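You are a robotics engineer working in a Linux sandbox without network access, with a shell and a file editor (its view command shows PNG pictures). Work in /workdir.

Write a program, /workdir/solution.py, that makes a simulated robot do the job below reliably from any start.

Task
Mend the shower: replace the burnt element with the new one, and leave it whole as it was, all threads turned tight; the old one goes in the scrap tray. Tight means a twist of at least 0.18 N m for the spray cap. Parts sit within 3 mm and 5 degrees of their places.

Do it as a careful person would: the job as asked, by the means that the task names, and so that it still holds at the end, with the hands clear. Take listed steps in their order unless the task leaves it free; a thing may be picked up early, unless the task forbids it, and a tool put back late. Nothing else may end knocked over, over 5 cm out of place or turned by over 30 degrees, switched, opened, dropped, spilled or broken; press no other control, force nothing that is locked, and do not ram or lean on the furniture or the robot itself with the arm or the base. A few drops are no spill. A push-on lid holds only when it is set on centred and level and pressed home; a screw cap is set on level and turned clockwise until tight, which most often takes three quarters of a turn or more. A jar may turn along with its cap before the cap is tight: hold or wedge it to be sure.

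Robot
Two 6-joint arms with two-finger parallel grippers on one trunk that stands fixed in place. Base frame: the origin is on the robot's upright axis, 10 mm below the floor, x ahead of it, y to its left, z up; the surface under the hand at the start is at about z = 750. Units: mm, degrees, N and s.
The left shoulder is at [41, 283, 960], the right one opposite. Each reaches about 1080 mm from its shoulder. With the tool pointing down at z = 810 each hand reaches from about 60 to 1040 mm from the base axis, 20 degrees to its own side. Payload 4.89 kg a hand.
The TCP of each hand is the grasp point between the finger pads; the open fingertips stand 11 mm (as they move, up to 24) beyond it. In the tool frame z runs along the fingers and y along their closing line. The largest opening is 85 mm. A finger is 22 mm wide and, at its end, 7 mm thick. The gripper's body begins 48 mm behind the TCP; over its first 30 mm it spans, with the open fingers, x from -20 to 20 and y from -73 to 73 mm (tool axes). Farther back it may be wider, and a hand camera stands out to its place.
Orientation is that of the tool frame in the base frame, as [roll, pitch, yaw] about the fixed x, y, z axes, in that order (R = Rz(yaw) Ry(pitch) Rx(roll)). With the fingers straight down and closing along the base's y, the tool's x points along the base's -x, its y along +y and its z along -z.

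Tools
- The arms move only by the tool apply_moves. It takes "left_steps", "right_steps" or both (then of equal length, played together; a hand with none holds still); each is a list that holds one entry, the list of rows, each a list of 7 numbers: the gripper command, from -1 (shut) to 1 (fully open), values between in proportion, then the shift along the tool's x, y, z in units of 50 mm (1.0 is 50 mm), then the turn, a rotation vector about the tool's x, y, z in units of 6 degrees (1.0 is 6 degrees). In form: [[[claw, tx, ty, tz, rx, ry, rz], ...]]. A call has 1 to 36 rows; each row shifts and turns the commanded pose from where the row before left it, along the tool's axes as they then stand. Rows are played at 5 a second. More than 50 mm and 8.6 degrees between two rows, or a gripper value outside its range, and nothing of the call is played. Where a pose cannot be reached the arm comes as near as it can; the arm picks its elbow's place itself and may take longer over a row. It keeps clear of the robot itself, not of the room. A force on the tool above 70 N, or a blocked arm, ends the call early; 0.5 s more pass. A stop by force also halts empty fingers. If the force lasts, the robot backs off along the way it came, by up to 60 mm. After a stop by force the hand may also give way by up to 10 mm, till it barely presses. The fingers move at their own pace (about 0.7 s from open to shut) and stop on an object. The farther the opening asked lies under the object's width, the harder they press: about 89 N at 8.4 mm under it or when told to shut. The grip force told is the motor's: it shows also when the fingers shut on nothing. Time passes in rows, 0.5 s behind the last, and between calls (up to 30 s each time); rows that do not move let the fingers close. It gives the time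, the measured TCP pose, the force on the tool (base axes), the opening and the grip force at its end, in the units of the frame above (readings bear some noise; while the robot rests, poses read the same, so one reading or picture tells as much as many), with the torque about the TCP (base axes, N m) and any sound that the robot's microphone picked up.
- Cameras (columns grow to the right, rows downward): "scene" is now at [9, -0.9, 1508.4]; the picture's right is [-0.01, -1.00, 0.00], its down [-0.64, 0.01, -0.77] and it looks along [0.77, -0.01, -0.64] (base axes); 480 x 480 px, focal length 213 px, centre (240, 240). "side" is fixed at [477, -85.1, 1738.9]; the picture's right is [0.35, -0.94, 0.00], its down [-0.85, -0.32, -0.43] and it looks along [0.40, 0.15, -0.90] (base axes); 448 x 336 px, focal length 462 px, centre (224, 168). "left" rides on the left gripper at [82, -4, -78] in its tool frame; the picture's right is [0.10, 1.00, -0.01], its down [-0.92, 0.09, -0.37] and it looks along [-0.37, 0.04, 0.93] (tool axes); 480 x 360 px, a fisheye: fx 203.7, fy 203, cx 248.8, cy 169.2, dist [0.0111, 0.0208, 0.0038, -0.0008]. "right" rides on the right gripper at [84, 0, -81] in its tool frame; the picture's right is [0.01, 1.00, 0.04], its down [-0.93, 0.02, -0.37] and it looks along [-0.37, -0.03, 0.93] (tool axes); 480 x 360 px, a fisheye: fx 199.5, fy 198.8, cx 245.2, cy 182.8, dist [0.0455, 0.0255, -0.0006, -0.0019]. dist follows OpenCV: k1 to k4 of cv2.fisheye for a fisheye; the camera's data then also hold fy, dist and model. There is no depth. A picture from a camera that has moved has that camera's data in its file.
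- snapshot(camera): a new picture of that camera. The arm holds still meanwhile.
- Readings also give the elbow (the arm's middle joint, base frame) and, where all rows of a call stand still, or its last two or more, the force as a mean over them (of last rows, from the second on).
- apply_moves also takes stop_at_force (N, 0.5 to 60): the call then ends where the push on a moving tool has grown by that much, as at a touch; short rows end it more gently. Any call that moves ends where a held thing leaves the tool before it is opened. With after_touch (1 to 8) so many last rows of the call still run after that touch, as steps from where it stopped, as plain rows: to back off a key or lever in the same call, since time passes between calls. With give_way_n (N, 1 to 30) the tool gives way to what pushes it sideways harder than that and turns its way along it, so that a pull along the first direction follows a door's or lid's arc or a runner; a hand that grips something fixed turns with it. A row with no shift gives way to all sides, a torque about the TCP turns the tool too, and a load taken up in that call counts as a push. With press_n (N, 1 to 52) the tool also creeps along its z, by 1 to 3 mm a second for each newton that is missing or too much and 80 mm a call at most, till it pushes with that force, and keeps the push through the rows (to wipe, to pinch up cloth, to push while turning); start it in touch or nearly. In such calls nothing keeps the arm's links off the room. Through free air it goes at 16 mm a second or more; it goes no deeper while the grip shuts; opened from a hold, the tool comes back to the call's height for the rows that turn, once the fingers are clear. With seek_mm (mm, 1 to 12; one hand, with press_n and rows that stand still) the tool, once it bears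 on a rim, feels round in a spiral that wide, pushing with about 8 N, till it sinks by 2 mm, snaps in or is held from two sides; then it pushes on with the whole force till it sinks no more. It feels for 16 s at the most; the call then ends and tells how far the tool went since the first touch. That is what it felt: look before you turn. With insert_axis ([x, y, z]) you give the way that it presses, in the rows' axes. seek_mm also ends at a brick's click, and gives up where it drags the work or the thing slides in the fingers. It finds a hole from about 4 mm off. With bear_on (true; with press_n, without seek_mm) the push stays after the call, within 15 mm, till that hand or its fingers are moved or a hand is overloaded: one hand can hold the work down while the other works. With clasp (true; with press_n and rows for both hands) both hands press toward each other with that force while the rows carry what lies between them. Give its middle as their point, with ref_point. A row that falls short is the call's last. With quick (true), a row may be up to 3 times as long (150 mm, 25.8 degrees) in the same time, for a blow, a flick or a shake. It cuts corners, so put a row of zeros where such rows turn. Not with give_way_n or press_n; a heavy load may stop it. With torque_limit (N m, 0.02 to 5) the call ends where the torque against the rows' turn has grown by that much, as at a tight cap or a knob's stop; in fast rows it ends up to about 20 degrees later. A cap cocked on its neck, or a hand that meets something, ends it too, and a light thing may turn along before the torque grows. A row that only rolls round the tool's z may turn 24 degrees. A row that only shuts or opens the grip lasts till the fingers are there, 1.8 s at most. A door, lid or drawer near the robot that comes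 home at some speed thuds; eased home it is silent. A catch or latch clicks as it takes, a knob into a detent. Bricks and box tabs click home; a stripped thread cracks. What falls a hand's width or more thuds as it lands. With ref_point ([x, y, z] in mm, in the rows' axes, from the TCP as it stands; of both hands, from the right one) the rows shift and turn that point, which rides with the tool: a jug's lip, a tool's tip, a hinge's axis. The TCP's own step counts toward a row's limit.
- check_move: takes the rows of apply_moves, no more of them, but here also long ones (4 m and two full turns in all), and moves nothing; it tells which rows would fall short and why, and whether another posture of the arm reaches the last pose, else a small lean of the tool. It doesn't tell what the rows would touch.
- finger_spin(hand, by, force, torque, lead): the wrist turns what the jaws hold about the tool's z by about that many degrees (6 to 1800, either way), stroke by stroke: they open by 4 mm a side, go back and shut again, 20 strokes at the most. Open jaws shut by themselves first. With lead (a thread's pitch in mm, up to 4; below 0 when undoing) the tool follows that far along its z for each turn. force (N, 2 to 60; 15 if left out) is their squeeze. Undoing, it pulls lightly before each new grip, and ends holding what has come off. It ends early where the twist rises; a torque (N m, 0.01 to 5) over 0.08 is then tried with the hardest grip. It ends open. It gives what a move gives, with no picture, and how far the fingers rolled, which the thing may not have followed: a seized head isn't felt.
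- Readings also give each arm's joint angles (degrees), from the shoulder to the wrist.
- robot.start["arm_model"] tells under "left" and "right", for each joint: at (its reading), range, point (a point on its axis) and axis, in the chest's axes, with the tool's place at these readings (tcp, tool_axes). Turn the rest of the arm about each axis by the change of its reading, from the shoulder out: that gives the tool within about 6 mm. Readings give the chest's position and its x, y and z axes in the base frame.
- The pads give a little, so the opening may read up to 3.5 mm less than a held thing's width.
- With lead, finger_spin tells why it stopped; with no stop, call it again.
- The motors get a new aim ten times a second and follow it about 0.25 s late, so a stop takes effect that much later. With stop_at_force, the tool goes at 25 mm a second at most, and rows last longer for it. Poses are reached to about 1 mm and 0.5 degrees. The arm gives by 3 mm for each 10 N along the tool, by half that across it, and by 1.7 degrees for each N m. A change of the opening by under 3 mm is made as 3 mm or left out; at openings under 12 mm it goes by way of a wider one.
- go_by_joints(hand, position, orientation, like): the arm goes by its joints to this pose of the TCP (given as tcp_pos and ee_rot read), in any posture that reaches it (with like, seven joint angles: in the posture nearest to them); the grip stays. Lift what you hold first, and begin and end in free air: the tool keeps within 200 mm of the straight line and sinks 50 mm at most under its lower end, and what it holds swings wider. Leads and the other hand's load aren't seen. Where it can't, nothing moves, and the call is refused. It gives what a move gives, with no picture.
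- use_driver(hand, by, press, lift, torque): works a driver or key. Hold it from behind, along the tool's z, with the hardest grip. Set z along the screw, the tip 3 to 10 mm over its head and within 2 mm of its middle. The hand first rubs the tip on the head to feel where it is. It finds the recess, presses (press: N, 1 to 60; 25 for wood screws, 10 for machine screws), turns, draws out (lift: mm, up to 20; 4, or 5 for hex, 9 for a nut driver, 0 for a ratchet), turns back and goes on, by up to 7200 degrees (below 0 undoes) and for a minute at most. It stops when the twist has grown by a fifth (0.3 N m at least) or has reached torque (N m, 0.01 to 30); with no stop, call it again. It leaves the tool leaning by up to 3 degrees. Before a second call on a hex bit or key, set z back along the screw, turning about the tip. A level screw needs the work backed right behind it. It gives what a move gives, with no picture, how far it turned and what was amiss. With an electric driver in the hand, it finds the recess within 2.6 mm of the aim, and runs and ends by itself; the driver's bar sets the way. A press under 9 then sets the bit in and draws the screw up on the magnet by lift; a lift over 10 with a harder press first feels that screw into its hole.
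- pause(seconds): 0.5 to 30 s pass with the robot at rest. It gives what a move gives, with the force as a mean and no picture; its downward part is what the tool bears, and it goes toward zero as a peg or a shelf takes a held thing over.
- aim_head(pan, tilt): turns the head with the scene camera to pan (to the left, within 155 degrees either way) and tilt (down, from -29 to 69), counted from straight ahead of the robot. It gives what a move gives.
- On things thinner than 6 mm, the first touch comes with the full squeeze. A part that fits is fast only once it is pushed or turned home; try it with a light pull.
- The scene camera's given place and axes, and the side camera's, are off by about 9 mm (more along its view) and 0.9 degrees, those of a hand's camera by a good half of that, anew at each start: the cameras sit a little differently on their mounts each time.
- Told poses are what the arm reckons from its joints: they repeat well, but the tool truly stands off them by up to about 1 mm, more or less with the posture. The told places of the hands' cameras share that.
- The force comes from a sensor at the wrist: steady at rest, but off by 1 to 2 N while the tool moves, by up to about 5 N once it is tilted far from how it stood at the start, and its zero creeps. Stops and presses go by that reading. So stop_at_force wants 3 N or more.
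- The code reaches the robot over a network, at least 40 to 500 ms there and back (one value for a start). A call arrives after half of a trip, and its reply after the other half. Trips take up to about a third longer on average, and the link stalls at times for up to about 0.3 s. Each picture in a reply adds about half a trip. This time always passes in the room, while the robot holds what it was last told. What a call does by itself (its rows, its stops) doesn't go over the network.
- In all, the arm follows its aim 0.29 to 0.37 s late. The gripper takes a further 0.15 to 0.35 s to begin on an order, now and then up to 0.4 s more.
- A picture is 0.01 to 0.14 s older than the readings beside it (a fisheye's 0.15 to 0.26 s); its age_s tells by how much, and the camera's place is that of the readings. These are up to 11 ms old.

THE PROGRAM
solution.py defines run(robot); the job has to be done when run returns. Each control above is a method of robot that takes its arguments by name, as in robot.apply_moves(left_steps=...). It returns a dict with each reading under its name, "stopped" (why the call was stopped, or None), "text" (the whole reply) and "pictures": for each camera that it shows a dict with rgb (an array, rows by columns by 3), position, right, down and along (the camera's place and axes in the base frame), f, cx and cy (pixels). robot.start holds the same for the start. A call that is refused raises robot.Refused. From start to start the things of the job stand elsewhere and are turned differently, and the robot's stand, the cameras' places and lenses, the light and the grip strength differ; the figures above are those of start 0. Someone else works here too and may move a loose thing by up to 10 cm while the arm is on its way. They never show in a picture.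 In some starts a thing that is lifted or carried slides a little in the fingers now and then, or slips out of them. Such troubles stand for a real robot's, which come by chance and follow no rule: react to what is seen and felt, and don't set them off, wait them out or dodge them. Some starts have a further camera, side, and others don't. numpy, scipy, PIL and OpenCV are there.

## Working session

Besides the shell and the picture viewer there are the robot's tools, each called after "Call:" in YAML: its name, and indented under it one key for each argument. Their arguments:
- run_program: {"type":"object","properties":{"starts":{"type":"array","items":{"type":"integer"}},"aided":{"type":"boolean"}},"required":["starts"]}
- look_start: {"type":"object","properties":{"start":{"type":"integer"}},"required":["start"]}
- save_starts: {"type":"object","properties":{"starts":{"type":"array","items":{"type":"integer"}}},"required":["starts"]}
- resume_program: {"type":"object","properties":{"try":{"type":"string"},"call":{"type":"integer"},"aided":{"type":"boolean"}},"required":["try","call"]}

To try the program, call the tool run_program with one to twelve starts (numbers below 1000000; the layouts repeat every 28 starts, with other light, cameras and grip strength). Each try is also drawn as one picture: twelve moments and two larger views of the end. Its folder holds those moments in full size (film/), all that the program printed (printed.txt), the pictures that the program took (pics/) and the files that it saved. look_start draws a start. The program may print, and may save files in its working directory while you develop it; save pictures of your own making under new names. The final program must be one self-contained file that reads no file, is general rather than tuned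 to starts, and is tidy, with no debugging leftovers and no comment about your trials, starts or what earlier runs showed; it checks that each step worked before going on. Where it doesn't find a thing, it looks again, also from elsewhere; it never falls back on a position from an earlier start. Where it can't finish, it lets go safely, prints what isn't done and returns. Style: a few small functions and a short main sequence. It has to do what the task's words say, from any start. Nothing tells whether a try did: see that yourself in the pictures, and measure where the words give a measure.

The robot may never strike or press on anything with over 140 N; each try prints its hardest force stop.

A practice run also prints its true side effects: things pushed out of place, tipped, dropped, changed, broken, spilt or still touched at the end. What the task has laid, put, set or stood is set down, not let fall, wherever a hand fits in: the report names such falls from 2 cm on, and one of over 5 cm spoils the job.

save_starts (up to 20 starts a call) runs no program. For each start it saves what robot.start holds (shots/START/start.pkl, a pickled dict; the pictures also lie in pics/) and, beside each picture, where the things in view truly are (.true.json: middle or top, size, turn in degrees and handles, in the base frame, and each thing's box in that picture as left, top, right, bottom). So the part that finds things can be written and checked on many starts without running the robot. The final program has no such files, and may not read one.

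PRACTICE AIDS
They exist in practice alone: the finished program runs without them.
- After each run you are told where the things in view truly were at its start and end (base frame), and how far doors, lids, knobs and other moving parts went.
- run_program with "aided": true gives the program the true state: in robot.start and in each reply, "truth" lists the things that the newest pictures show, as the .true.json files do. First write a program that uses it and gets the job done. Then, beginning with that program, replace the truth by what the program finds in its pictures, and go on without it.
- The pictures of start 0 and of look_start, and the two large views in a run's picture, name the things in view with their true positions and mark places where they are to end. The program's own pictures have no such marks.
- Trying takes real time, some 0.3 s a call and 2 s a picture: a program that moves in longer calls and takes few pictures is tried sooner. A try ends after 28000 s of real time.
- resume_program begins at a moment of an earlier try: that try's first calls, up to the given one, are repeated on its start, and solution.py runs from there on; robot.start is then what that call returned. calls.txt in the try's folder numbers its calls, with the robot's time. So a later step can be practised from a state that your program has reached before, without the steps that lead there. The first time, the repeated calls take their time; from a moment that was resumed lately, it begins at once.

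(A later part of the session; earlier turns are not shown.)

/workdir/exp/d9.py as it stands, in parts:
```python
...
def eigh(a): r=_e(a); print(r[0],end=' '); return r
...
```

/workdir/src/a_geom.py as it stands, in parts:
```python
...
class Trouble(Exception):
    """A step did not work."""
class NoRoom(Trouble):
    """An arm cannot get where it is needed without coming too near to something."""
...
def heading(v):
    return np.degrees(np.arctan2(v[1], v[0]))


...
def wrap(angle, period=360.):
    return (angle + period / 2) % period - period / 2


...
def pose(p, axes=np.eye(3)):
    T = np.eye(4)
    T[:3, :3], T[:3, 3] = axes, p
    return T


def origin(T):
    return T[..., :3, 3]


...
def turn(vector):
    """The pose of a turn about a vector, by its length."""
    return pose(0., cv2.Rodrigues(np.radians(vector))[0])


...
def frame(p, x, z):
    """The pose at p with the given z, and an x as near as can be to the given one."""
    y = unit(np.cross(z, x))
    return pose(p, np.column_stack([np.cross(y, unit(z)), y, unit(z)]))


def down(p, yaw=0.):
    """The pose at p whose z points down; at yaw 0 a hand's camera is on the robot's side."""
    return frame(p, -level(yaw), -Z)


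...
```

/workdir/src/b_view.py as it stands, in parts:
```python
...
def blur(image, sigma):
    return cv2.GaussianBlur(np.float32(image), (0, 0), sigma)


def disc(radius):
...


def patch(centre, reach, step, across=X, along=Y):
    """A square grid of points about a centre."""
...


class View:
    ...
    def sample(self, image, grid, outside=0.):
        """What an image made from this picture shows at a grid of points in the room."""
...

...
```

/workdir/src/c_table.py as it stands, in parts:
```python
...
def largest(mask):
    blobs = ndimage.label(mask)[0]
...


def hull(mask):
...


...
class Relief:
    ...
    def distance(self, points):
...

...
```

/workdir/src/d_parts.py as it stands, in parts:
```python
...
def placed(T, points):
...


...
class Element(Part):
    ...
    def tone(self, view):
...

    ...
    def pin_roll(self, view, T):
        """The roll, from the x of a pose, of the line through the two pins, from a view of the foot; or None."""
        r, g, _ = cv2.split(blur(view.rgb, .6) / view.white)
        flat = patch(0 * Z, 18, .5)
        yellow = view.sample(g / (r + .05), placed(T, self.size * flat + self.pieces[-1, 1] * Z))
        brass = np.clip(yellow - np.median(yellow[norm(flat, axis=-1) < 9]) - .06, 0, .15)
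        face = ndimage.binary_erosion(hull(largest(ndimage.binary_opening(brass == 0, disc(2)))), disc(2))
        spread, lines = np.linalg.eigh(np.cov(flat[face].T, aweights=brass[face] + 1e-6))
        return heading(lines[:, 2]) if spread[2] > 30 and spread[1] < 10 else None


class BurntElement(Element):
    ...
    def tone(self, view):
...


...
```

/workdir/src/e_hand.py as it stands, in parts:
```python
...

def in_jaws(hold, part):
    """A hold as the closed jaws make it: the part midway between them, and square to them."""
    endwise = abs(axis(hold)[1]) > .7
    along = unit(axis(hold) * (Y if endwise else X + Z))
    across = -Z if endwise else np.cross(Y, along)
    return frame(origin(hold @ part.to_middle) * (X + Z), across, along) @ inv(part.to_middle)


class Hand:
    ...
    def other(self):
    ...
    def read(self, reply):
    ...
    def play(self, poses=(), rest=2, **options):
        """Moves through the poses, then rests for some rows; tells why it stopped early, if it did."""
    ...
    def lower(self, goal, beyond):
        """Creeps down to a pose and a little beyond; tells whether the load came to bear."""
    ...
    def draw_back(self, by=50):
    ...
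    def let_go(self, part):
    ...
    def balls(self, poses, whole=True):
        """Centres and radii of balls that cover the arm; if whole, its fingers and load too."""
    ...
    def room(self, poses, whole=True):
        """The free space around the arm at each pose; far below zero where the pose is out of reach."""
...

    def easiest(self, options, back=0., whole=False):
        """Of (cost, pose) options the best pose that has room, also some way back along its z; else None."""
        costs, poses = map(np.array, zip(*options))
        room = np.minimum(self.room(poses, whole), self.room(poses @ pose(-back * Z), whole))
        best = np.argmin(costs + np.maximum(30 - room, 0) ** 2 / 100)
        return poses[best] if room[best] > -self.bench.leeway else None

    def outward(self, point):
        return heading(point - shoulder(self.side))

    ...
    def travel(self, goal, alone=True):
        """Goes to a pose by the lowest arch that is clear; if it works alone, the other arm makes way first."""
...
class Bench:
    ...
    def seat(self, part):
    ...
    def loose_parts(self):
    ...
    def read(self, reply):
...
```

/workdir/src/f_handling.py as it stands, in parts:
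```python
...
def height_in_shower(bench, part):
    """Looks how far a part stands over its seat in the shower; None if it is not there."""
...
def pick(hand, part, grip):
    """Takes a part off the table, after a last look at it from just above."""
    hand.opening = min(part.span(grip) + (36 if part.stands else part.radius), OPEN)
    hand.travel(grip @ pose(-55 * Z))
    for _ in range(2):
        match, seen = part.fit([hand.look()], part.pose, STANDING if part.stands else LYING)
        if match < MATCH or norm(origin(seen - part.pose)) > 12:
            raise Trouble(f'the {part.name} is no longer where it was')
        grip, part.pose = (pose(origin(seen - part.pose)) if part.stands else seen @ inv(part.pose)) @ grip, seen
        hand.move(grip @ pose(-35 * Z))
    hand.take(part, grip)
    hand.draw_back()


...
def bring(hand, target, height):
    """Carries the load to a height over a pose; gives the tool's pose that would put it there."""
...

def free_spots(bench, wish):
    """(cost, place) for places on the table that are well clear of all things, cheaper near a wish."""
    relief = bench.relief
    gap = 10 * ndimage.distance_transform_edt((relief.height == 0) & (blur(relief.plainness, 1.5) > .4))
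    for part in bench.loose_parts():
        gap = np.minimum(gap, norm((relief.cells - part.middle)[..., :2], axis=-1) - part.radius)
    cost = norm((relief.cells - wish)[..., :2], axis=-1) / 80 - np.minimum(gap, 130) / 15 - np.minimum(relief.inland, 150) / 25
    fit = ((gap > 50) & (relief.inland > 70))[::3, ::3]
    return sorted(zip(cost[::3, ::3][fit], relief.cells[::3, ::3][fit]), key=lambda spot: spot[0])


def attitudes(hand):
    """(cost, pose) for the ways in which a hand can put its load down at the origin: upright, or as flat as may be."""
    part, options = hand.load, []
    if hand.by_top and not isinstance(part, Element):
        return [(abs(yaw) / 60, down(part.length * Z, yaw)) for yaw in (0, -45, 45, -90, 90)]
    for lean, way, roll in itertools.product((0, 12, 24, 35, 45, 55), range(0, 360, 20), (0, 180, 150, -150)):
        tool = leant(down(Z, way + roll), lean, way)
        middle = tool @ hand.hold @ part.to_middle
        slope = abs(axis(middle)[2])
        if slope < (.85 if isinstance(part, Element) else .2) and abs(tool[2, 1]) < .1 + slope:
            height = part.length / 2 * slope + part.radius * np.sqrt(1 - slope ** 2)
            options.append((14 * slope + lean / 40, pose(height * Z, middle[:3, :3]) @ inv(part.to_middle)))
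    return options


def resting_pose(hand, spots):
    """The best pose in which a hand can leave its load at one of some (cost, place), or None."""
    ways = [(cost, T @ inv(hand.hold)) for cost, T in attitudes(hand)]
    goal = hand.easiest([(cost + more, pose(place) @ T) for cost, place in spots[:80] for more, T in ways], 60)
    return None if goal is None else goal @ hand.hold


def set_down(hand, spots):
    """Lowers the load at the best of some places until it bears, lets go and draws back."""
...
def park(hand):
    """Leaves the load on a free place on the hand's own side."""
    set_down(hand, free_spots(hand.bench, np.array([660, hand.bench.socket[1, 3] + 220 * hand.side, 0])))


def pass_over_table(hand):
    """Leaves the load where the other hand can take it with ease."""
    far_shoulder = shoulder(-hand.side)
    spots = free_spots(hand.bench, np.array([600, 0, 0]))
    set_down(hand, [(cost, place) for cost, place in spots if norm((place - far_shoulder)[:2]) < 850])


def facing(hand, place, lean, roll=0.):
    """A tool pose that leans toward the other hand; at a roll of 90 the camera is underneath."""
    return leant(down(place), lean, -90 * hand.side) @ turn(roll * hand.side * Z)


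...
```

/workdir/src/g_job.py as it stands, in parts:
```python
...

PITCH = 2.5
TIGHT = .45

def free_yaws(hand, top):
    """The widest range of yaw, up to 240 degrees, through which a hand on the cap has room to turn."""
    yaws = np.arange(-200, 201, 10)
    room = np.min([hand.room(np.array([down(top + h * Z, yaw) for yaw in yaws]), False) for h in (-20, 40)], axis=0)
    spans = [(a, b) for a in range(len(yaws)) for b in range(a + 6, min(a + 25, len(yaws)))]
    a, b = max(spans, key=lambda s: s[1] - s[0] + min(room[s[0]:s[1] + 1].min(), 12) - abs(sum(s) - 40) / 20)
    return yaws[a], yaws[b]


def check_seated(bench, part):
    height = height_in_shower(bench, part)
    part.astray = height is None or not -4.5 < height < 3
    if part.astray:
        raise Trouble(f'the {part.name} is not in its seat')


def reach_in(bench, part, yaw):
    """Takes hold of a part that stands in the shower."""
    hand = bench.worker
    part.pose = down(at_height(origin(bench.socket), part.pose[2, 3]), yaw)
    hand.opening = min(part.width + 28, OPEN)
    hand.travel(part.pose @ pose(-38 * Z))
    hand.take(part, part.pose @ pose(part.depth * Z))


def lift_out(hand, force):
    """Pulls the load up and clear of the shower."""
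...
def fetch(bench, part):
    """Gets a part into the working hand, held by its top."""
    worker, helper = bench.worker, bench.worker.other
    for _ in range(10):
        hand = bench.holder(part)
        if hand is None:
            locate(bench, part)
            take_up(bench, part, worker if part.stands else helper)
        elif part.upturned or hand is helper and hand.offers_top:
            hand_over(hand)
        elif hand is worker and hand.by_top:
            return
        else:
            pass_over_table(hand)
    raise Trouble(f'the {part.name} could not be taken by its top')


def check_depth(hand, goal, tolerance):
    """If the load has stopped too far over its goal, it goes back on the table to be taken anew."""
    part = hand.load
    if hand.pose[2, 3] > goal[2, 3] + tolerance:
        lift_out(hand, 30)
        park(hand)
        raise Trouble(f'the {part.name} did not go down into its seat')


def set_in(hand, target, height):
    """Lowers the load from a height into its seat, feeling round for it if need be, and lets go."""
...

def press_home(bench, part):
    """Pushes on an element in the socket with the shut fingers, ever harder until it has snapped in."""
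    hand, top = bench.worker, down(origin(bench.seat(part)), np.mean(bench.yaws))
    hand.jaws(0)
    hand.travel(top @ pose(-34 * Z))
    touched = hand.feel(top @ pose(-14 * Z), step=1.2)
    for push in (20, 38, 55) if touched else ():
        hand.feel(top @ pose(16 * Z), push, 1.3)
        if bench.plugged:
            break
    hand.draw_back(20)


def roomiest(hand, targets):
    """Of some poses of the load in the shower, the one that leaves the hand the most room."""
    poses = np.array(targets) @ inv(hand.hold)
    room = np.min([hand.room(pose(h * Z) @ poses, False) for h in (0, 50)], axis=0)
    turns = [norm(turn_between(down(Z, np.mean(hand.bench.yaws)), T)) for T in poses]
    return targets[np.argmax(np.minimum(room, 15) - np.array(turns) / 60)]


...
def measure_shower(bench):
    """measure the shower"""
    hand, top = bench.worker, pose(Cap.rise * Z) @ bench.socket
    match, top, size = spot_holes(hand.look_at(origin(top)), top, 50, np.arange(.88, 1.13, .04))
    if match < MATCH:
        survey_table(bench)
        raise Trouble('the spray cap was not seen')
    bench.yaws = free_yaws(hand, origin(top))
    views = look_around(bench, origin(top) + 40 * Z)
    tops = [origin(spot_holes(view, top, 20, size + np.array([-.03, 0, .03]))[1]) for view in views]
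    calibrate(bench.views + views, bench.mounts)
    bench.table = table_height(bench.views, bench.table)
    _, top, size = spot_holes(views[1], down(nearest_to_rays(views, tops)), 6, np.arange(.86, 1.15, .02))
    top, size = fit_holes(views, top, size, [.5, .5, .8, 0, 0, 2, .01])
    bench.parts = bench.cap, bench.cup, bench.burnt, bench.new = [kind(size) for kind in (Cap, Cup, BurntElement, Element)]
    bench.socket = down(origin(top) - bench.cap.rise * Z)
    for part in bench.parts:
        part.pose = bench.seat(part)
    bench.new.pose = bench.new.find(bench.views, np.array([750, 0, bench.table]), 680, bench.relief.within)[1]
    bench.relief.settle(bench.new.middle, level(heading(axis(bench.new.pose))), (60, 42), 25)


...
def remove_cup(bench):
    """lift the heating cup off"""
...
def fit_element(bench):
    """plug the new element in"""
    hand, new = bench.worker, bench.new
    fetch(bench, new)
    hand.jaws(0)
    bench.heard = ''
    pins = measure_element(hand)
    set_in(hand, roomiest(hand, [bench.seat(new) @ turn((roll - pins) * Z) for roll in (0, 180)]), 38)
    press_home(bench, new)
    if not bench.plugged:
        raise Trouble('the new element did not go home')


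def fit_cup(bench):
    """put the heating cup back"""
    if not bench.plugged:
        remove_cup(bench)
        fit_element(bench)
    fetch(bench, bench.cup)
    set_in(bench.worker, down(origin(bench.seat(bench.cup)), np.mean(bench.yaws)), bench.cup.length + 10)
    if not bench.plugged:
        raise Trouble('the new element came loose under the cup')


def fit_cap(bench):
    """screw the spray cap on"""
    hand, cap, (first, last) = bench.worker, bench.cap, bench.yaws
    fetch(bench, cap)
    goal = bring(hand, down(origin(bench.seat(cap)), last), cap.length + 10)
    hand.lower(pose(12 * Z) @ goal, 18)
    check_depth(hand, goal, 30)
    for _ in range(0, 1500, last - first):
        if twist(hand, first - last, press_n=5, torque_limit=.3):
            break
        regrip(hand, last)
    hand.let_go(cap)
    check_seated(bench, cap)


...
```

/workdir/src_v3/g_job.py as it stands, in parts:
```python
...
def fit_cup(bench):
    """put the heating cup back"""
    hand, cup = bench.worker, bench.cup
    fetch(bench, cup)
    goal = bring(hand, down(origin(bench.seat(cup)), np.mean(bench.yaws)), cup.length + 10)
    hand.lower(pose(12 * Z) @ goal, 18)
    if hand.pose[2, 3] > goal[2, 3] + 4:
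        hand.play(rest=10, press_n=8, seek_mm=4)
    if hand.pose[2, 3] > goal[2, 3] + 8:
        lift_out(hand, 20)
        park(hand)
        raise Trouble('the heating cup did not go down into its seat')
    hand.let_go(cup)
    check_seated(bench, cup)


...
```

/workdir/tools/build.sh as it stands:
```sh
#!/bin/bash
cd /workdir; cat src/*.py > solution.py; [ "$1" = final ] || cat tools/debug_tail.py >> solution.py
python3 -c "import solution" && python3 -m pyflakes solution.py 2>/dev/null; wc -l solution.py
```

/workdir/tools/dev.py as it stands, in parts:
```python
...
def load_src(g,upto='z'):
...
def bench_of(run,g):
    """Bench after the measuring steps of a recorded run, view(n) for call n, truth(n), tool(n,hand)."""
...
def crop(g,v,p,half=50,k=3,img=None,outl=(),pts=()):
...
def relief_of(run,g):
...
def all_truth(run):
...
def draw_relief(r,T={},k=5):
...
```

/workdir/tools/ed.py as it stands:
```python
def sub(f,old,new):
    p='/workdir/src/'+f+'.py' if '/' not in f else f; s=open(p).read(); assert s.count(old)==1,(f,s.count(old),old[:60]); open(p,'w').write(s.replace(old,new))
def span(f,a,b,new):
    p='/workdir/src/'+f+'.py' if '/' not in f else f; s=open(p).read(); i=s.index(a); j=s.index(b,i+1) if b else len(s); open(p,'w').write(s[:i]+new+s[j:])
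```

```bash
cd /workdir && python3 - <<'E'
import sys; sys.path.insert(0,'tools')
from ed import *
span('g_job',"def check_depth(","def press_home(",'''def sink_in(hand, target, height):
    """Lowers the load from a height and feels round until it has dropped into its seat.

    If it stays too high, it goes back on the table to be taken anew."""
    part, goal = hand.load, bring(hand, target, height)
    hand.lower(pose(10 * Z) @ goal, 24)
    for _ in range(2):
        hand.play(rest=10, press_n=8, seek_mm=4)
        if hand.pose[2, 3] < goal[2, 3] + 3.5:
            return
    lift_out(hand, 30)
    park(hand)
    raise Trouble(f'the {part.name} did not go down into its seat')


def leave_seated(hand):
    """Lets go of the load and sees that it stands in its seat."""
    part = hand.load
    hand.let_go(part)
    height = height_in_shower(hand.bench, part)
    part.astray = height is None or not -4.5 < height < 3
    if part.astray:
        raise Trouble(f'the {part.name} is not in its seat')


''')
span('g_job',"def check_seated(","def reach_in(","")
sub('g_job',"""    set_in(hand, roomiest(hand, [bench.seat(new) @ turn((roll - pins) * Z) for roll in (0, 180)]), 38)
""","""    sink_in(hand, roomiest(hand, [bench.seat(new) @ turn((roll - pins) * Z) for roll in (0, 180)]), 38)
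    leave_seated(hand)
""")
sub('g_job',"""    if not bench.plugged:
        remove_cup(bench)""","""    hand, cup = bench.worker, bench.cup
    if not bench.plugged:
        remove_cup(bench)""")
sub('g_job',"""    fetch(bench, bench.cup)
    set_in(bench.worker, down(origin(bench.seat(bench.cup)), np.mean(bench.yaws)), bench.cup.length + 10)
""","""    fetch(bench, cup)
    sink_in(hand, down(origin(bench.seat(cup)), np.mean(bench.yaws)), cup.length + 10)
    leave_seated(hand)
""")
sub('g_job',"""    goal = bring(hand, down(origin(bench.seat(cap)), last), cap.length + 10)
    hand.lower(pose(12 * Z) @ goal, 18)
    check_depth(hand, goal, 30)
""","""    sink_in(hand, down(origin(bench.seat(cap)) + THREAD * Z, last), cap.length + 4)
""")
sub('g_job',"""    hand.let_go(cap)
    check_seated(bench, cap)
""","    leave_seated(hand)\n")
sub('g_job',"PITCH = 2.5\n","PITCH, THREAD = 2.5, 6.\n")
sub('f_handling',"if match < MATCH or norm(origin(seen - part.pose)) > 12:","if match < LIKELY or norm(origin(seen - part.pose)) > 12:")
E
tools/build.sh
```

```text
1612 solution.py
```

Call:
run_program:
  starts: [50,54,63,64,65,66,67,68,69,70,71,72]
  aided: true

```text
start 50: the program ran to its end; ended at 786 s after 326 calls; force stops 0; side effects: none; picture: runs/032_start50/film.png
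truly, at the start (base frame, mm): new element middle [731.0, -201.0, 757.0], turned 155.0 degrees; spray cap middle [832.0, -25.0, 853.0], turned -91.0 degrees; scrap top [850.0, 220.0, 747.0], turned -78.0 degrees
truly, at the end (base frame, mm): heating cup middle [833.0, -26.0, 849.0], turned -93.0 degrees; new element middle [832.0, -25.0, 841.0], turned 90.0 degrees; spray cap middle [832.0, -25.0, 853.0], turned -1.0 degrees; burnt element middle [859.0, 219.0, 761.0], turned 91.0 degrees; scrap top [851.0, 220.0, 747.0], turned -78.0 degrees; citric acid beaker middle [746.0, 455.0, 789.0], turned 91.0 degrees
Trying to plug the new element in: the new element slipped out of the fingers.
The shower is mended.
calls 326 real 526 s cpu 29 s

start 54: the program ran to its end; ended at 2609 s after 1141 calls; force stops 0; side effects: none; picture: runs/032_start54/film.png
truly, at the start (base frame, mm): new element middle [791.0, -49.0, 756.0], turned 19.0 degrees; spray cap middle [839.0, 151.0, 843.0], turned 13.0 degrees; scrap top [758.0, 397.0, 748.0], turned -68.0 degrees; dish soap bottle middle [511.0, 404.0, 842.0], turned -166.0 degrees; scrap tray middle [758.0, 397.0, 758.0], turned -68.0 degrees; glued pipe middle [703.0, 153.0, 799.0], turned -148.0 degrees; hair cream tub middle [720.0, 659.0, 820.0], turned -94.0 degrees
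truly, at the end (base frame, mm): heating cup middle [571.0, 220.0, 770.0], turned 44.0 degrees; new element middle [839.0, 151.0, 831.0], turned 101.0 degrees; spray cap middle [630.0, 40.0, 774.0], turned -77.0 degrees; burnt element middle [754.0, 386.0, 760.0], turned 27.0 degrees; scrap top [758.0, 397.0, 748.0], turned -68.0 degrees; dish soap bottle middle [511.0, 404.0, 842.0], turned -166.0 degrees
Trying to put the heating cup back: the heating cup is no longer where it was.
Trying to put the heating cup back: the heating cup could not be taken by its top.
Trying to put the heating cup back: the heating cup could not be taken by its top.
Trying to put the heating cup back: the heating cup slipped out of the fingers.
Trying to put the heating cup back: the heating cup could not be taken by its top.
Trying to put the heating cup back: the heating cup could not be taken by its top.
Trying to put the heating cup back: the heating cup could not be taken by its top.
Trying to put the heating cup back: the heating cup could not be taken by its top.
Not done: put the heating cup back, screw the spray cap on, turn the spray cap tight
calls 1141 real 1464 s cpu 55 s

start 63: the program ran to its end; ended at 886 s after 401 calls; force stops 0; side effects: none; picture: runs/032_start63/film.png
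truly, at the start (base frame, mm): new element middle [792.0, -197.0, 756.0], turned -24.0 degrees; spray cap middle [857.0, -33.0, 844.0], turned 117.0 degrees; scrap top [944.0, 210.0, 748.0], turned -102.0 degrees; tallow tub middle [691.0, 205.0, 840.0], turned -13.0 degrees; wooden block middle [742.0, -244.0, 754.0], turned -53.0 degrees
truly, at the end (base frame, mm): heating cup middle [858.0, -33.0, 838.0], turned -105.0 degrees; new element middle [857.0, -33.0, 831.0], turned 75.0 degrees; spray cap middle [857.0, -33.0, 842.0], turned 41.0 degrees; burnt element middle [941.0, 211.0, 760.0], turned -52.0 degrees; scrap top [944.0, 210.0, 748.0], turned -102.0 degrees; tallow tub middle [691.0, 205.0, 840.0], turned -13.0 degrees
Trying to plug the new element in: the new element was not seen in the fingers.
Trying to plug the new element in: the new element slipped out of the fingers.
Trying to plug the new element in: the pins of the new element were not seen.
The shower is mended.
calls 401 real 627 s cpu 33 s

start 64: the program ran to its end; ended at 776 s after 319 calls; force stops 0; side effects: none; picture: runs/032_start64/film.png
truly, at the start (base frame, mm): new element middle [790.0, 131.0, 753.0], turned 78.0 degrees; spray cap middle [871.0, 206.0, 841.0], turned 0.0 degrees; scrap top [793.0, 443.0, 744.0], turned -92.0 degrees; glued pipe middle [635.0, 326.0, 796.0], turned 80.0 degrees; dish soap bottle middle [669.0, 187.0, 838.0], turned -126.0 degrees
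truly, at the end (base frame, mm): new element middle [871.0, 206.0, 829.0], turned 104.0 degrees; spray cap middle [871.0, 206.0, 841.0], turned 48.0 degrees; burnt element middle [793.0, 444.0, 756.0], turned -95.0 degrees; scrap top [793.0, 443.0, 744.0], turned -92.0 degrees; glued pipe middle [635.0, 326.0, 796.0], turned 80.0 degrees; dish soap bottle middle [669.0, 187.0, 838.0], turned -126.0 degrees
Trying to put the heating cup back: the heating cup is no longer where it was.
The shower is mended.
calls 319 real 527 s cpu 30 s

start 65: the program ran to its end; ended at 846 s after 370 calls; force stops 0; side effects: none; picture: runs/032_start65/film.png
truly, at the start (base frame, mm): new element middle [963.0, -336.0, 756.0], turned 40.0 degrees; spray cap middle [901.0, -140.0, 845.0], turned -20.0 degrees; scrap top [930.0, 128.0, 748.0], turned -81.0 degrees; tallow tub middle [696.0, -363.0, 839.0], turned -71.0 degrees; dish soap bottle middle [741.0, -154.0, 841.0], turned -113.0 degrees; scrap tray middle [930.0, 128.0, 759.0], turned -81.0 degrees
truly, at the end (base frame, mm): heating cup middle [900.0, -139.0, 841.0], turned -99.0 degrees; new element middle [901.0, -140.0, 833.0], turned 81.0 degrees; spray cap middle [901.0, -140.0, 845.0], turned 28.0 degrees; burnt element middle [934.0, 127.0, 760.0], turned 79.0 degrees; scrap top [930.0, 128.0, 748.0], turned -81.0 degrees; tallow tub middle [696.0, -363.0, 839.0], turned -71.0 degrees
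The shower is mended.
calls 370 real 561 s cpu 29 s

start 66: the program ran to its end; ended at 754 s after 319 calls; force stops 0; side effects: none; picture: runs/032_start66/film.png
truly, at the start (base frame, mm): new element middle [691.0, -278.0, 749.0], turned 150.0 degrees; spray cap middle [861.0, -111.0, 839.0], turned 46.0 degrees; scrap top [904.0, 134.0, 741.0], turned -94.0 degrees; hand soap bottle middle [696.0, 31.0, 864.0], turned -168.0 degrees; glued pipe middle [699.0, -89.0, 792.0], turned -101.0 degrees
truly, at the end (base frame, mm): heating cup middle [860.0, -111.0, 834.0], turned -99.0 degrees; new element middle [861.0, -111.0, 827.0], turned 80.0 degrees; spray cap middle [861.0, -111.0, 838.0], turned 113.0 degrees; burnt element middle [904.0, 136.0, 753.0], turned 90.0 degrees; scrap top [904.0, 134.0, 741.0], turned -94.0 degrees
The shower is mended.
calls 319 real 532 s cpu 29 s

start 67: the program ran to its end; ended at 730 s after 284 calls; force stops 0; side effects: none; picture: runs/032_start67/film.png
truly, at the start (base frame, mm): new element middle [819.0, -179.0, 743.0], turned -117.0 degrees; spray cap middle [850.0, 71.0, 827.0], turned -86.0 degrees; scrap top [838.0, 360.0, 735.0], turned -70.0 degrees; scrap tray middle [838.0, 360.0, 747.0], turned -70.0 degrees
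truly, at the end (base frame, mm): new element middle [850.0, 71.0, 816.0], turned -83.0 degrees; spray cap middle [850.0, 71.0, 827.0], turned -70.0 degrees; burnt element middle [842.0, 370.0, 747.0], turned 27.0 degrees; scrap top [838.0, 360.0, 735.0], turned -70.0 degrees
The shower is mended.
calls 284 real 498 s cpu 28 s

start 68: the program ran to its end; ended at 746 s after 291 calls; force stops 0; side effects: none; picture: runs/032_start68/film.png
truly, at the start (base frame, mm): new element middle [959.0, -216.0, 751.0], turned -31.0 degrees; spray cap middle [848.0, 21.0, 846.0], turned 163.0 degrees; scrap top [794.0, 278.0, 742.0], turned -92.0 degrees; scrap tray middle [794.0, 278.0, 752.0], turned -92.0 degrees
truly, at the end (base frame, mm): new element middle [848.0, 21.0, 832.0], turned -85.0 degrees; spray cap middle [848.0, 21.0, 844.0], turned 31.0 degrees; burnt element middle [799.0, 279.0, 755.0], turned 69.0 degrees; scrap top [794.0, 279.0, 742.0], turned -92.0 degrees
The shower is mended.
calls 291 real 511 s cpu 28 s

start 69: the program ran to its end; ended at 865 s after 318 calls; force stops 0; side effects: none; picture: runs/032_start69/film.png
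truly, at the start (base frame, mm): new element middle [743.0, -158.0, 762.0], turned -137.0 degrees; spray cap middle [828.0, 17.0, 859.0], turned 132.0 degrees; scrap top [798.0, 311.0, 753.0], turned -92.0 degrees; spray bottle middle [678.0, 93.0, 885.0], turned 162.0 degrees; scrap tray middle [798.0, 311.0, 764.0], turned -92.0 degrees
truly, at the end (base frame, mm): new element middle [828.0, 17.0, 845.0], turned 93.0 degrees; spray cap middle [828.0, 17.0, 857.0], turned 1.0 degrees; burnt element middle [793.0, 305.0, 766.0], turned 33.0 degrees; scrap top [798.0, 311.0, 753.0], turned -92.0 degrees
The shower is mended.
calls 318 real 579 s cpu 29 s

start 70: the program ran to its end; ended at 745 s after 295 calls; force stops 0; side effects: none; picture: runs/032_start70/film.png
truly, at the start (base frame, mm): new element middle [877.0, -140.0, 743.0], turned -93.0 degrees; spray cap middle [906.0, 131.0, 828.0], turned -82.0 degrees; scrap top [869.0, 420.0, 735.0], turned -81.0 degrees; spray bottle middle [623.0, 387.0, 866.0], turned -116.0 degrees; citric acid beaker middle [708.0, -228.0, 776.0], turned -167.0 degrees; glued pipe middle [818.0, -29.0, 786.0], turned -83.0 degrees; scrap tray middle [869.0, 420.0, 746.0], turned -81.0 degrees
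truly, at the end (base frame, mm): new element middle [906.0, 131.0, 817.0], turned -80.0 degrees; spray cap middle [906.0, 131.0, 828.0], turned 11.0 degrees; burnt element middle [868.0, 433.0, 747.0], turned 9.0 degrees; scrap top [869.0, 420.0, 735.0], turned -81.0 degrees; spray bottle middle [623.0, 387.0, 866.0], turned -116.0 degrees
The shower is mended.
calls 295 real 532 s cpu 29 s

start 71: the program ran to its end; ended at 768 s after 328 calls; force stops 0; side effects: none; picture: runs/032_start71/film.png
truly, at the start (base frame, mm): new element middle [764.0, -324.0, 757.0], turned -124.0 degrees; spray cap middle [830.0, -20.0, 842.0], turned -7.0 degrees; scrap top [869.0, 273.0, 749.0], turned -104.0 degrees; wooden block middle [763.0, -242.0, 773.0], turned 138.0 degrees
truly, at the end (base frame, mm): new element middle [830.0, -20.0, 831.0], turned 81.0 degrees; spray cap middle [830.0, -20.0, 842.0], turned 92.0 degrees; burnt element middle [864.0, 263.0, 761.0], turned 114.0 degrees; scrap top [869.0, 273.0, 749.0], turned -104.0 degrees
The shower is mended.
calls 328 real 534 s cpu 29 s

start 72: the program ran to its end; ended at 742 s after 315 calls; force stops 0; side effects: none; picture: runs/032_start72/film.png
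truly, at the start (base frame, mm): new element middle [808.0, -4.0, 758.0], turned -95.0 degrees; spray cap middle [856.0, 224.0, 855.0], turned 27.0 degrees; scrap top [801.0, 475.0, 749.0], turned -89.0 degrees; tallow tub middle [584.0, 409.0, 841.0], turned 107.0 degrees; glued pipe middle [713.0, 209.0, 800.0], turned 15.0 degrees
truly, at the end (base frame, mm): new element middle [856.0, 224.0, 842.0], turned -80.0 degrees; spray cap middle [856.0, 224.0, 854.0], turned 130.0 degrees; burnt element middle [791.0, 480.0, 762.0], turned -8.0 degrees; scrap top [801.0, 475.0, 749.0], turned -89.0 degrees; tallow tub middle [584.0, 409.0, 841.0], turned 107.0 degrees; glued pipe middle [713.0, 209.0, 800.0], turned 15.0 degrees
Trying to put the heating cup back: the heating cup is no longer where it was.
The shower is mended.
calls 315 real 521 s cpu 31 s
```

```bash
cd /workdir && tools/sm.sh 032 | head -1; n=$(grep -n -m1 TROUBLE runs/032_start54/log.txt | cut -d: -f1); sed -n "$((n-4)),$((n+75))p" runs/032_start54/log.txt | grep -E 'SNAP|find|TROUBLE|!!' | sed -E 's/ +/ /g; s/; (new ele|spray|burnt).*//' | cut -c1-150 | head -16
```

```text
50: snap@55, seek3 Tz0.5; 54: snap@8, seek1 Tz; 63: snap@38, seek3 Tz0.73; 64: snap@20, seek3 Tz0.8; 65: snap@38, seek3 Tz0.52; 66: snap@55, seek3 Tz0.62; 67: snap@8, seek3 Tz0.56; 68: snap@20, seek3 Tz0.82; 69: snap@20, seek3 Tz0.45; 70: snap@55, seek3 Tz0.62; 71: snap@20, seek3 Tz0.44; 72: snap@4, seek3 Tz0.81; 
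 !! MOVED heating cup base [ 689. -230. 770.] 0 -> [ 772. -274. 770.] 0 at 229 fit_cup/fetch/take_up/pick/travel
231 fit_cup/fetch/take_up/pick SNAP left heating c [772, -274, 770] y29 t0
TROUBLE fit_cup/fetch/take_up/pick the heating cup is no longer where it was
236 fit_cup/fetch/locate/look_for/look_at SNAP right heating c [772, -274, 770] y29 t0
 > find heating cup 0.92 mid [ 772. -272.5 770.7] ax[ 0. 0. -90.]
239 fit_cup/fetch/locate/look_for/look_at SNAP right heating c [772, -274, 770] y29 t0
 > find heating cup 0.94 mid [ 772.8 -272.6 770.7] ax[ 0. 0. -90.]
242 fit_cup/fetch/take_up/pick SNAP right heating c [772, -274, 770] y29 t0
245 fit_cup/fetch/take_up/pick SNAP right heating c [772, -274, 770] y29 t0
262 fit_cup/fetch/locate/look_for/look_at SNAP left heating c [571, 220, 770] y29 t0
 > find heating cup 0.94 mid [570.9 219.9 770.7] ax[ 0. 0. -90.]
267 fit_cup/fetch/take_up/pick SNAP right heating c [571, 220, 770] y29 t0
270 fit_cup/fetch/take_up/pick SNAP right heating c [571, 220, 770] y29 t0
289 fit_cup/fetch/locate/look_for/look_at SNAP left heating c [570, 220, 770] y30 t0
```

```bash
cd /workdir && cat > /tmp/a.py <<'E'
import sys; sys.path.insert(0,'tools')
from dev import *
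import cv2
g={}; load_src(g); globals().update({k:v for k,v in g.items() if k[0]!='_'})
run='032_start54'; b=relief_of(run,g); cv2.imwrite('v/a.png',draw_relief(b.relief,all_truth(run)))
b.cup.pose=down([571,220,798.]); b.cap.pose=down([630,40,804.]); b.leeway=5
for h in b.hands:
    P=np.array([down([571,220,786.],y) for y in range(-170,180,40)]); print(h.name,h.room(P,False),h.room(P@pose(-60*Z),False))
h=b.hands[0]; c,r=h.balls(P[4:5],False); print(np.c_[c[0],b.relief.distance(c)[0]-r][8:])
E
python3 /tmp/a.py
```

```text
left [-28.56 -28.56 -28.56 -28.56 -28.56 -28.56 -28.56 -28.56 -28.56] [4.86 4.86 4.86 4.86 4.86 4.86 4.86 4.86 4.86]
right [  41.73 -202.93   34.61   47.32   67.12   59.07   50.4    50.63   10.71] [  48.56 -202.93   47.78   55.65   79.7    64.55   56.43   68.7    35.38]
[[ 251.3   395.7  1338.74  200.07]
 [ 290.86  390.67 1286.95  200.07]
 [ 330.43  385.64 1235.16  176.08]
 [ 369.99  380.62 1183.37  146.6 ]
 [ 409.56  375.59 1131.58   82.56]
 [ 449.12  370.56 1079.79   20.48]
 [ 488.69  365.54 1028.    -28.56]
 [ 471.8   232.6  1028.     94.99]
 [ 571.    220.   1028.    100.03]]
```

View /workdir/v/a.png

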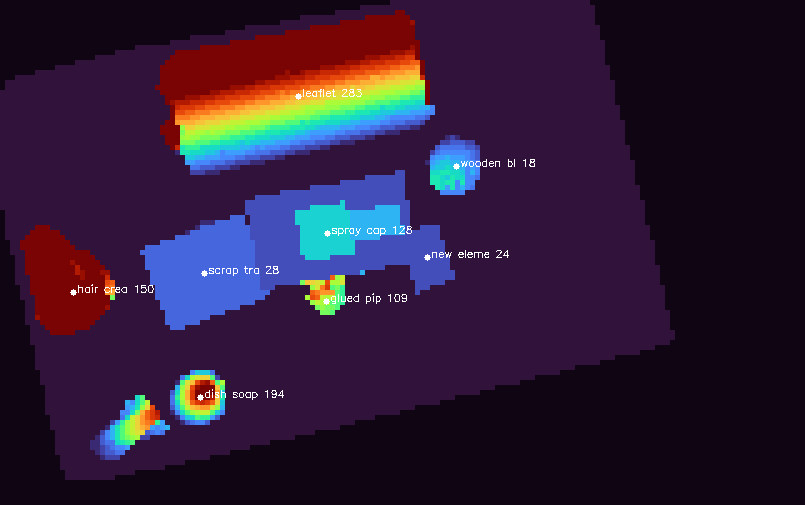

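```bash
cd /workdir && python3 - <<'E'
import sys,glob; sys.path.insert(0,'tools')
from ed import *
span('f_handling',"def free_spots(","def attitudes(",'''def free_spots(hand, wish):
    """(cost, place) for the best places on the table: clear of all things, easy for a hand and near a wish."""
    relief = hand.bench.relief
    gap = 10 * ndimage.distance_transform_edt((relief.height == 0) & (blur(relief.plainness, 1.5) > .4))
    for part in hand.bench.loose_parts():
        gap = np.minimum(gap, norm((relief.cells - part.middle)[..., :2], axis=-1) - part.radius)
    clear = ((gap > 50) & (relief.inland > 70))[::3, ::3]
    places, gap, inland = (each[::3, ::3][clear] for each in (relief.cells, gap, relief.inland))
    costs = norm((places - wish)[:, :2], axis=1) / 80 - np.minimum(gap, 130) / 15 - np.minimum(inland, 150) / 25
    costs += cramp(hand.room_to_enter(np.array([down(place + 25 * Z) for place in places]), 100))
    return [(costs[k], places[k]) for k in np.argsort(costs)[:80]]


''')
sub('f_handling',"for cost, place in spots[:80] for","for cost, place in spots for")
sub('f_handling',"free_spots(hand.bench, np.array([660, hand.bench.socket[1, 3] + 220 * hand.side, 0]))","free_spots(hand, [660, hand.bench.socket[1, 3] + 220 * hand.side, 0])")
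span('f_handling',"    far_shoulder = ","\n\ndef facing(","    set_down(hand, free_spots(hand.other, [600, 0, 0]))\n")
span('e_hand',"    def easiest(","    def outward(",'''    def room_to_enter(self, poses, back, whole=False):
        """The free space at each pose, or some way back along its z if that is less."""
        return np.minimum(self.room(poses, whole), self.room(poses @ pose(-back * Z), whole))

    def easiest(self, options, back=0., whole=False):
        """Of (cost, pose) options the best pose that has room; else None."""
        costs, poses = map(np.array, zip(*options))
        room = self.room_to_enter(poses, back, whole)
        best = np.argmin(costs + cramp(room))
        return poses[best] if room[best] > -self.bench.leeway else None

''')
sub('e_hand','''def in_jaws(''','''def cramp(room):
    """The cost of having little free space."""
    return np.maximum(30 - room, 0) ** 2 / 100


def in_jaws(''')
sub('g_job',"room = np.min([hand.room(np.array([down(top + h * Z, yaw) for yaw in yaws]), False) for h in (-20, 40)], axis=0)","room = hand.room_to_enter(np.array([down(top - 20 * Z, yaw) for yaw in yaws]), 60)")
sub('g_job',"room = np.min([hand.room(pose(h * Z) @ poses, False) for h in (0, 50)], axis=0)","room = hand.room_to_enter(poses, 50)")
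sub('g_job',"raise Trouble(f'the {part.name} could not be taken by its top')","raise NoRoom(f'the {part.name} could not be taken by its top')")
E
tools/build.sh; sed -n '/fit_element/,/fit_cup/p' runs/032_start63/log.txt | grep -E 'TROUBLE|!!|> inspect|> measure|show_foot SNAP' -A1 | grep -E 'TROUBLE|!!|> ' | sed -E 's/ +/ /g; s/\[ /[/g; s/new element//' | cut -c1-130 | head -40
```

```text
1621 solution.py
 > inspect [-25.2 3.2 32.5] ax[65.5 -2.3 -24.4]
 > inspect [-0.1 1.6 18.3] ax[0. -4.9 85.1]
 > fit  0.60 mid [492.3 -68.7 843. ] ax[10.1 53.2 -34.9] d [-2. -1.5 -0. ] [5.4 0.4 0. ]
TROUBLE fit_element/measure_element/show_foot the  was not seen in the fingers
 > inspect [-0.1 1.2 17.4] ax[0. -4.1 85.9]
 > fit  0.62 mid [493.7 -69.4 842.4] ax[3.7 59.9 -29.8] d [-0.6 -2.6 0. ] [-0.1 -5. -0. ]
 > fit  0.65 mid [491.7 -67.4 845.1] ax[-4.7 58.5 -31.1] d [5. 2.1 -0. ] [0.8 3.7 0. ]
 > inspect [2.4 0.7 13.6] ax[-0.6 -3.2 86.7]
 > fit  0.74 mid [489.9 -74.7 842.7] ax[-3.4 65.2 -24.6] d [-0.3 1.5 -0. ] [0. 0. 0.]
 > measure_element [2.4 0.7 13.6] ax[-0.6 -3.2 86.7] roll 99.35363292154352
 !! SLID  right [3. -0.3 37.5] 64 -> [-147.2 -109.6 91.3] 92 at 201 fit_element/sink_in/bring/travel
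TROUBLE fit_element/sink_in/bring/travel/read the  slipped out of the fingers
 > inspect [-27.2 1.8 17. ] ax[85. -0.1 -5. ]
 > inspect [-1.4 1. 12.5] ax[-0.1 -3.3 86.7]
 > fit  0.72 mid [494. -73.2 846.4] ax[2.5 52. -37.9] d [-0.4 -2.7 -0. ] [-1.1 3. -0. ]
 > fit  0.72 mid [491.1 -72.6 846.7] ax[-2.5 51. -38.8] d [4.5 1.7 0. ] [-0.7 -3.8 0. ]
 > inspect [0.8 0.9 10.9] ax[-0.5 -3.2 86.8]
 > fit  0.70 mid [490.7 -77. 841.4] ax[-3.1 65.3 -24.4] d [-0.5 1.5 0. ] [0. 0. 0.]
TROUBLE fit_element/measure_element the pins of the  were not seen
 > inspect [0.8 0.7 10.1] ax[-0.5 -2.4 87.5]
 > fit  0.73 mid [493.6 -76.2 845.8] ax[1.6 51.7 -38.3] d [-1.3 -2.5 0. ] [-0.7 3.9 -0. ]
 > fit  0.73 mid [491.9 -75.1 847.3] ax[-1.3 50.4 -39.6] d [1.2 1.8 -0. ] [-0.8 -3.9 -0. ]
 > inspect [0.8 0.7 11.1] ax[-0.5 -2.7 87.3]
 > fit  0.70 mid [491.2 -77.1 842.1] ax[-2.5 65.3 -24.6] d [0.1 2.1 -0. ] [0. 0. 0.]
 > measure_element [0.8 0.7 11.1] ax[-0.5 -2.7 87.3] roll -164.5493482201432
 > inspect [0.8 1.1 12.2] ax[-0.5 -2.4 87.6]
```

```bash
cd /workdir && cat > /tmp/a.py <<'E'
import sys,re,collections; sys.path.insert(0,'tools')
from dev import *
import cv2
g={}; load_src(g)
D=[]
for f in sorted(glob.glob('runs/0[23][0-4]_*/log.txt')):
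    L=open(f).read().split('\n'); run=f.split('/')[1]
    for i,l in enumerate(L):
        if 'show_foot SNAP' in l:
            j=next(j for j in range(i+1,len(L)) if '> fit ' in L[j]); m=re.search(r'> fit \w+ \w+ ([-\d.]+) mid \[([^]]*)',L[j]); D.append((float(m.group(1)),run,int(l.split()[0]),np.array(m.group(2).split(),float),any('pins of' in x for x in L[j:j+7])))
D.sort(key=lambda d:d[0]); print([(d[0],d[1][1:3]+':'+d[1][9:]) for d in D[:14]],np.median([d[0] for d in D]),len(D))
ims=[]
for d in D[:2]+[d for d in D if d[4]]:
    b,view,truth,tool=bench_of(d[1],g); ims.append(crop(g,view(d[2]),d[3],45,3)); print(d[:3])
cv2.imwrite('v/a.png',np.hstack(ims))
E
python3 /tmp/a.py
```

```text
[(0.6, '32:63'), (0.62, '32:63'), (0.64, '22:34'), (0.65, '32:63'), (0.67, '22:34'), (0.67, '24:58'), (0.68, '22:34'), (0.69, '32:71'), (0.7, '32:63'), (0.7, '32:63'), (0.7, '32:64'), (0.71, '20:6'), (0.71, '21:29'), (0.71, '23:44')] 0.77 221
(0.6, '032_start63', 172)
(0.62, '032_start63', 185)
(0.7, '032_start63', 263)
(0.81, '023_start49', 214)
```

View /workdir/v/a.png

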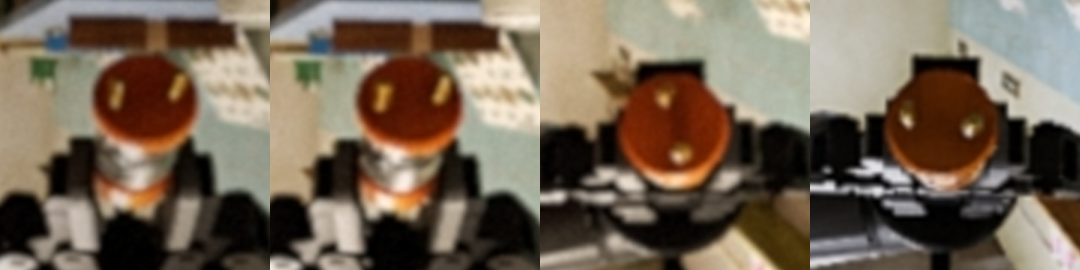

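```bash
cd /workdir && cat > exp/t_pins.py <<'E'
import sys,re,collections; sys.path.insert(0,'tools')
from dev import *
import cv2
from multiprocessing import Pool
g={}; load_src(g); globals().update({k:v for k,v in g.items() if k[0]!='_'}); cv2.setNumThreads(1)
def job(f):
    L=open(f).read().split('\n'); run=f.split('/')[1]; out=[]; b=None
    for i,l in enumerate(L):
        if 'show_foot SNAP' in l:
            j=next(j for j in range(i+1,len(L)) if '> fit ' in L[j])
            if not L[j].endswith('[0. 0. 0.]'): continue
            m=re.search(r'mid \[([^]]*)\] ax\[([^]]*)',L[j]); mid,ax=(np.array(x.split(),float) for x in m.groups())
            if b is None: b,view,truth,tool=bench_of(run,g)
            p=Element(b.size); T=frame(mid,X,np.sin(np.radians(ax)))@inv(p.to_middle); v=view(int(l.split()[0]))
            out.append((run,int(l.split()[0]),v.sample(blur(v.rgb,.6)/v.white,placed(T,p.size*patch(0*Z,18,.5)+p.pieces[-1,1]*Z))))
    return out
D=sum(Pool(8).map(job,sorted(glob.glob('runs/0[2-9]*/log.txt'))),[]); pickle.dump(D,open('cache/pins.pkl','wb')); print(len(D))
E
nproc; OMP_NUM_THREADS=1 python3 exp/t_pins.py | tail -1; cat > /tmp/b.py <<'E'
import sys; sys.path.insert(0,'tools')
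from dev import *
g={}; load_src(g); globals().update({k:v for k,v in g.items() if k[0]!='_'})
flat=patch(0*Z,18,.5); O=[]
for run,n,im in pickle.load(open('cache/pins.pkl','rb')):
    yellow=im[...,1]/(im[...,0]+.05)
    brass = np.clip(yellow - np.median(yellow[norm(flat, axis=-1) < 9]) - .06, 0, .15)
    face = ndimage.binary_erosion(hull(largest(ndimage.binary_opening(brass == 0, disc(2)))), disc(2))
    spread, lines = np.linalg.eigh(np.cov(flat[face].T, aweights=brass[face] + 1e-6))
    O.append((spread[1],spread[2],run,np.vstack([im[...,::-1]*150,np.dstack([face*120,brass*1700,brass*1700])])))
O.sort(key=lambda o:-o[0]); print(np.array([o[0] for o in O[:12]]),np.sort([o[1] for o in O])[[0,1,2,-3,-2,-1]])
cv2.imwrite('v/a.png',cv2.resize(np.uint8(np.clip(np.hstack([o[3] for o in O[:7]]),0,255)),None,fx=2,fy=2))
E
python3 /tmp/b.py
```

```text
2
72
[19.16 12.86 10.68  9.84  9.69  5.16  4.4   4.14  4.14  4.01  3.84  3.77] [42.38 45.7  46.11 62.05 62.06 64.37]
```

View /workdir/v/a.png

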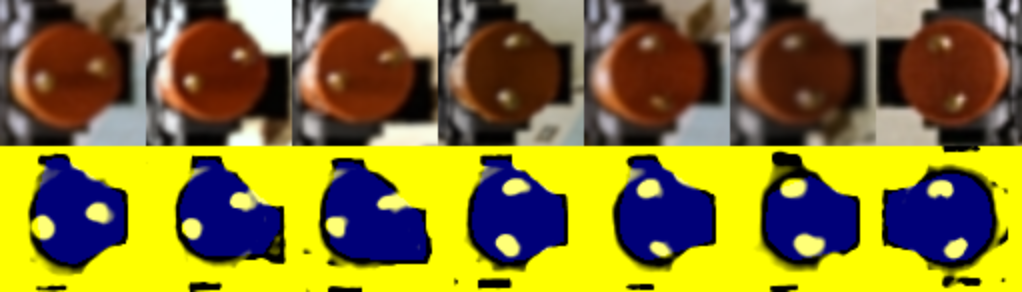

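```bash
cd /workdir && cat > /tmp/b.py <<'E'
import sys; sys.path.insert(0,'tools')
from dev import *
g={}; load_src(g); globals().update({k:v for k,v in g.items() if k[0]!='_'})
flat=patch(0*Z,18,.5)
def f(im,k,d=.06):
    yellow=(im[...,1]+k)/(im[...,0]+.05)
    brass = np.clip(yellow - np.median(yellow[norm(flat, axis=-1) < 9]) - d, 0, .15)
    face = ndimage.binary_erosion(hull(largest(ndimage.binary_opening(brass == 0, disc(2)))), disc(2))
    spread, lines = np.linalg.eigh(np.cov(flat[face].T, aweights=brass[face] + 1e-6))
    return spread[1],spread[2],heading(lines[:,2])
D=pickle.load(open('cache/pins.pkl','rb'))
A=np.array([f(d[2],0) for d in D])
for k in (.04,.05,.07):
    B=np.array([f(d[2],k) for d in D]); print(k,np.sort(B[:,0])[-6:],np.sort(B[:,1])[[0,1,-1]],np.sort(abs(wrap(A[:,2]-B[:,2],180)))[-8:])
E
python3 /tmp/b.py
```

```text
0.04 [3.62 3.78 3.82 3.84 3.96 4.04] [42.45 45.74 64.18] [1.09 1.17 1.18 1.25 3.   3.41 3.89 4.89]
0.05 [3.53 3.63 3.8  3.83 3.91 4.06] [42.48 45.77 64.21] [1.18 1.19 1.19 1.27 3.48 3.51 3.96 4.99]
0.07 [3.55 3.57 3.79 3.81 3.83 4.1 ] [44.36 45.81 64.24] [1.15 1.24 1.29 1.42 3.33 3.36 3.49 4.8 ]
```

```bash
cd /workdir && python3 - <<'E'
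import sys,glob; sys.path.insert(0,'tools')
from ed import *
sub('d_parts',"""        r, g, _ = cv2.split(blur(view.rgb, .6) / view.white)""","""        r, g, _ = cv2.split(blur(view.rgb, .6) / view.white + .05)""")
sub('d_parts',"view.sample(g / (r + .05), ","view.sample(g / r, ")
sub('f_handling',"""    if match < MATCH:
        other.draw_back()""","""    if match < LIKELY:
        other.draw_back()""")
E
tools/build.sh
```

```text
1621 solution.py
```

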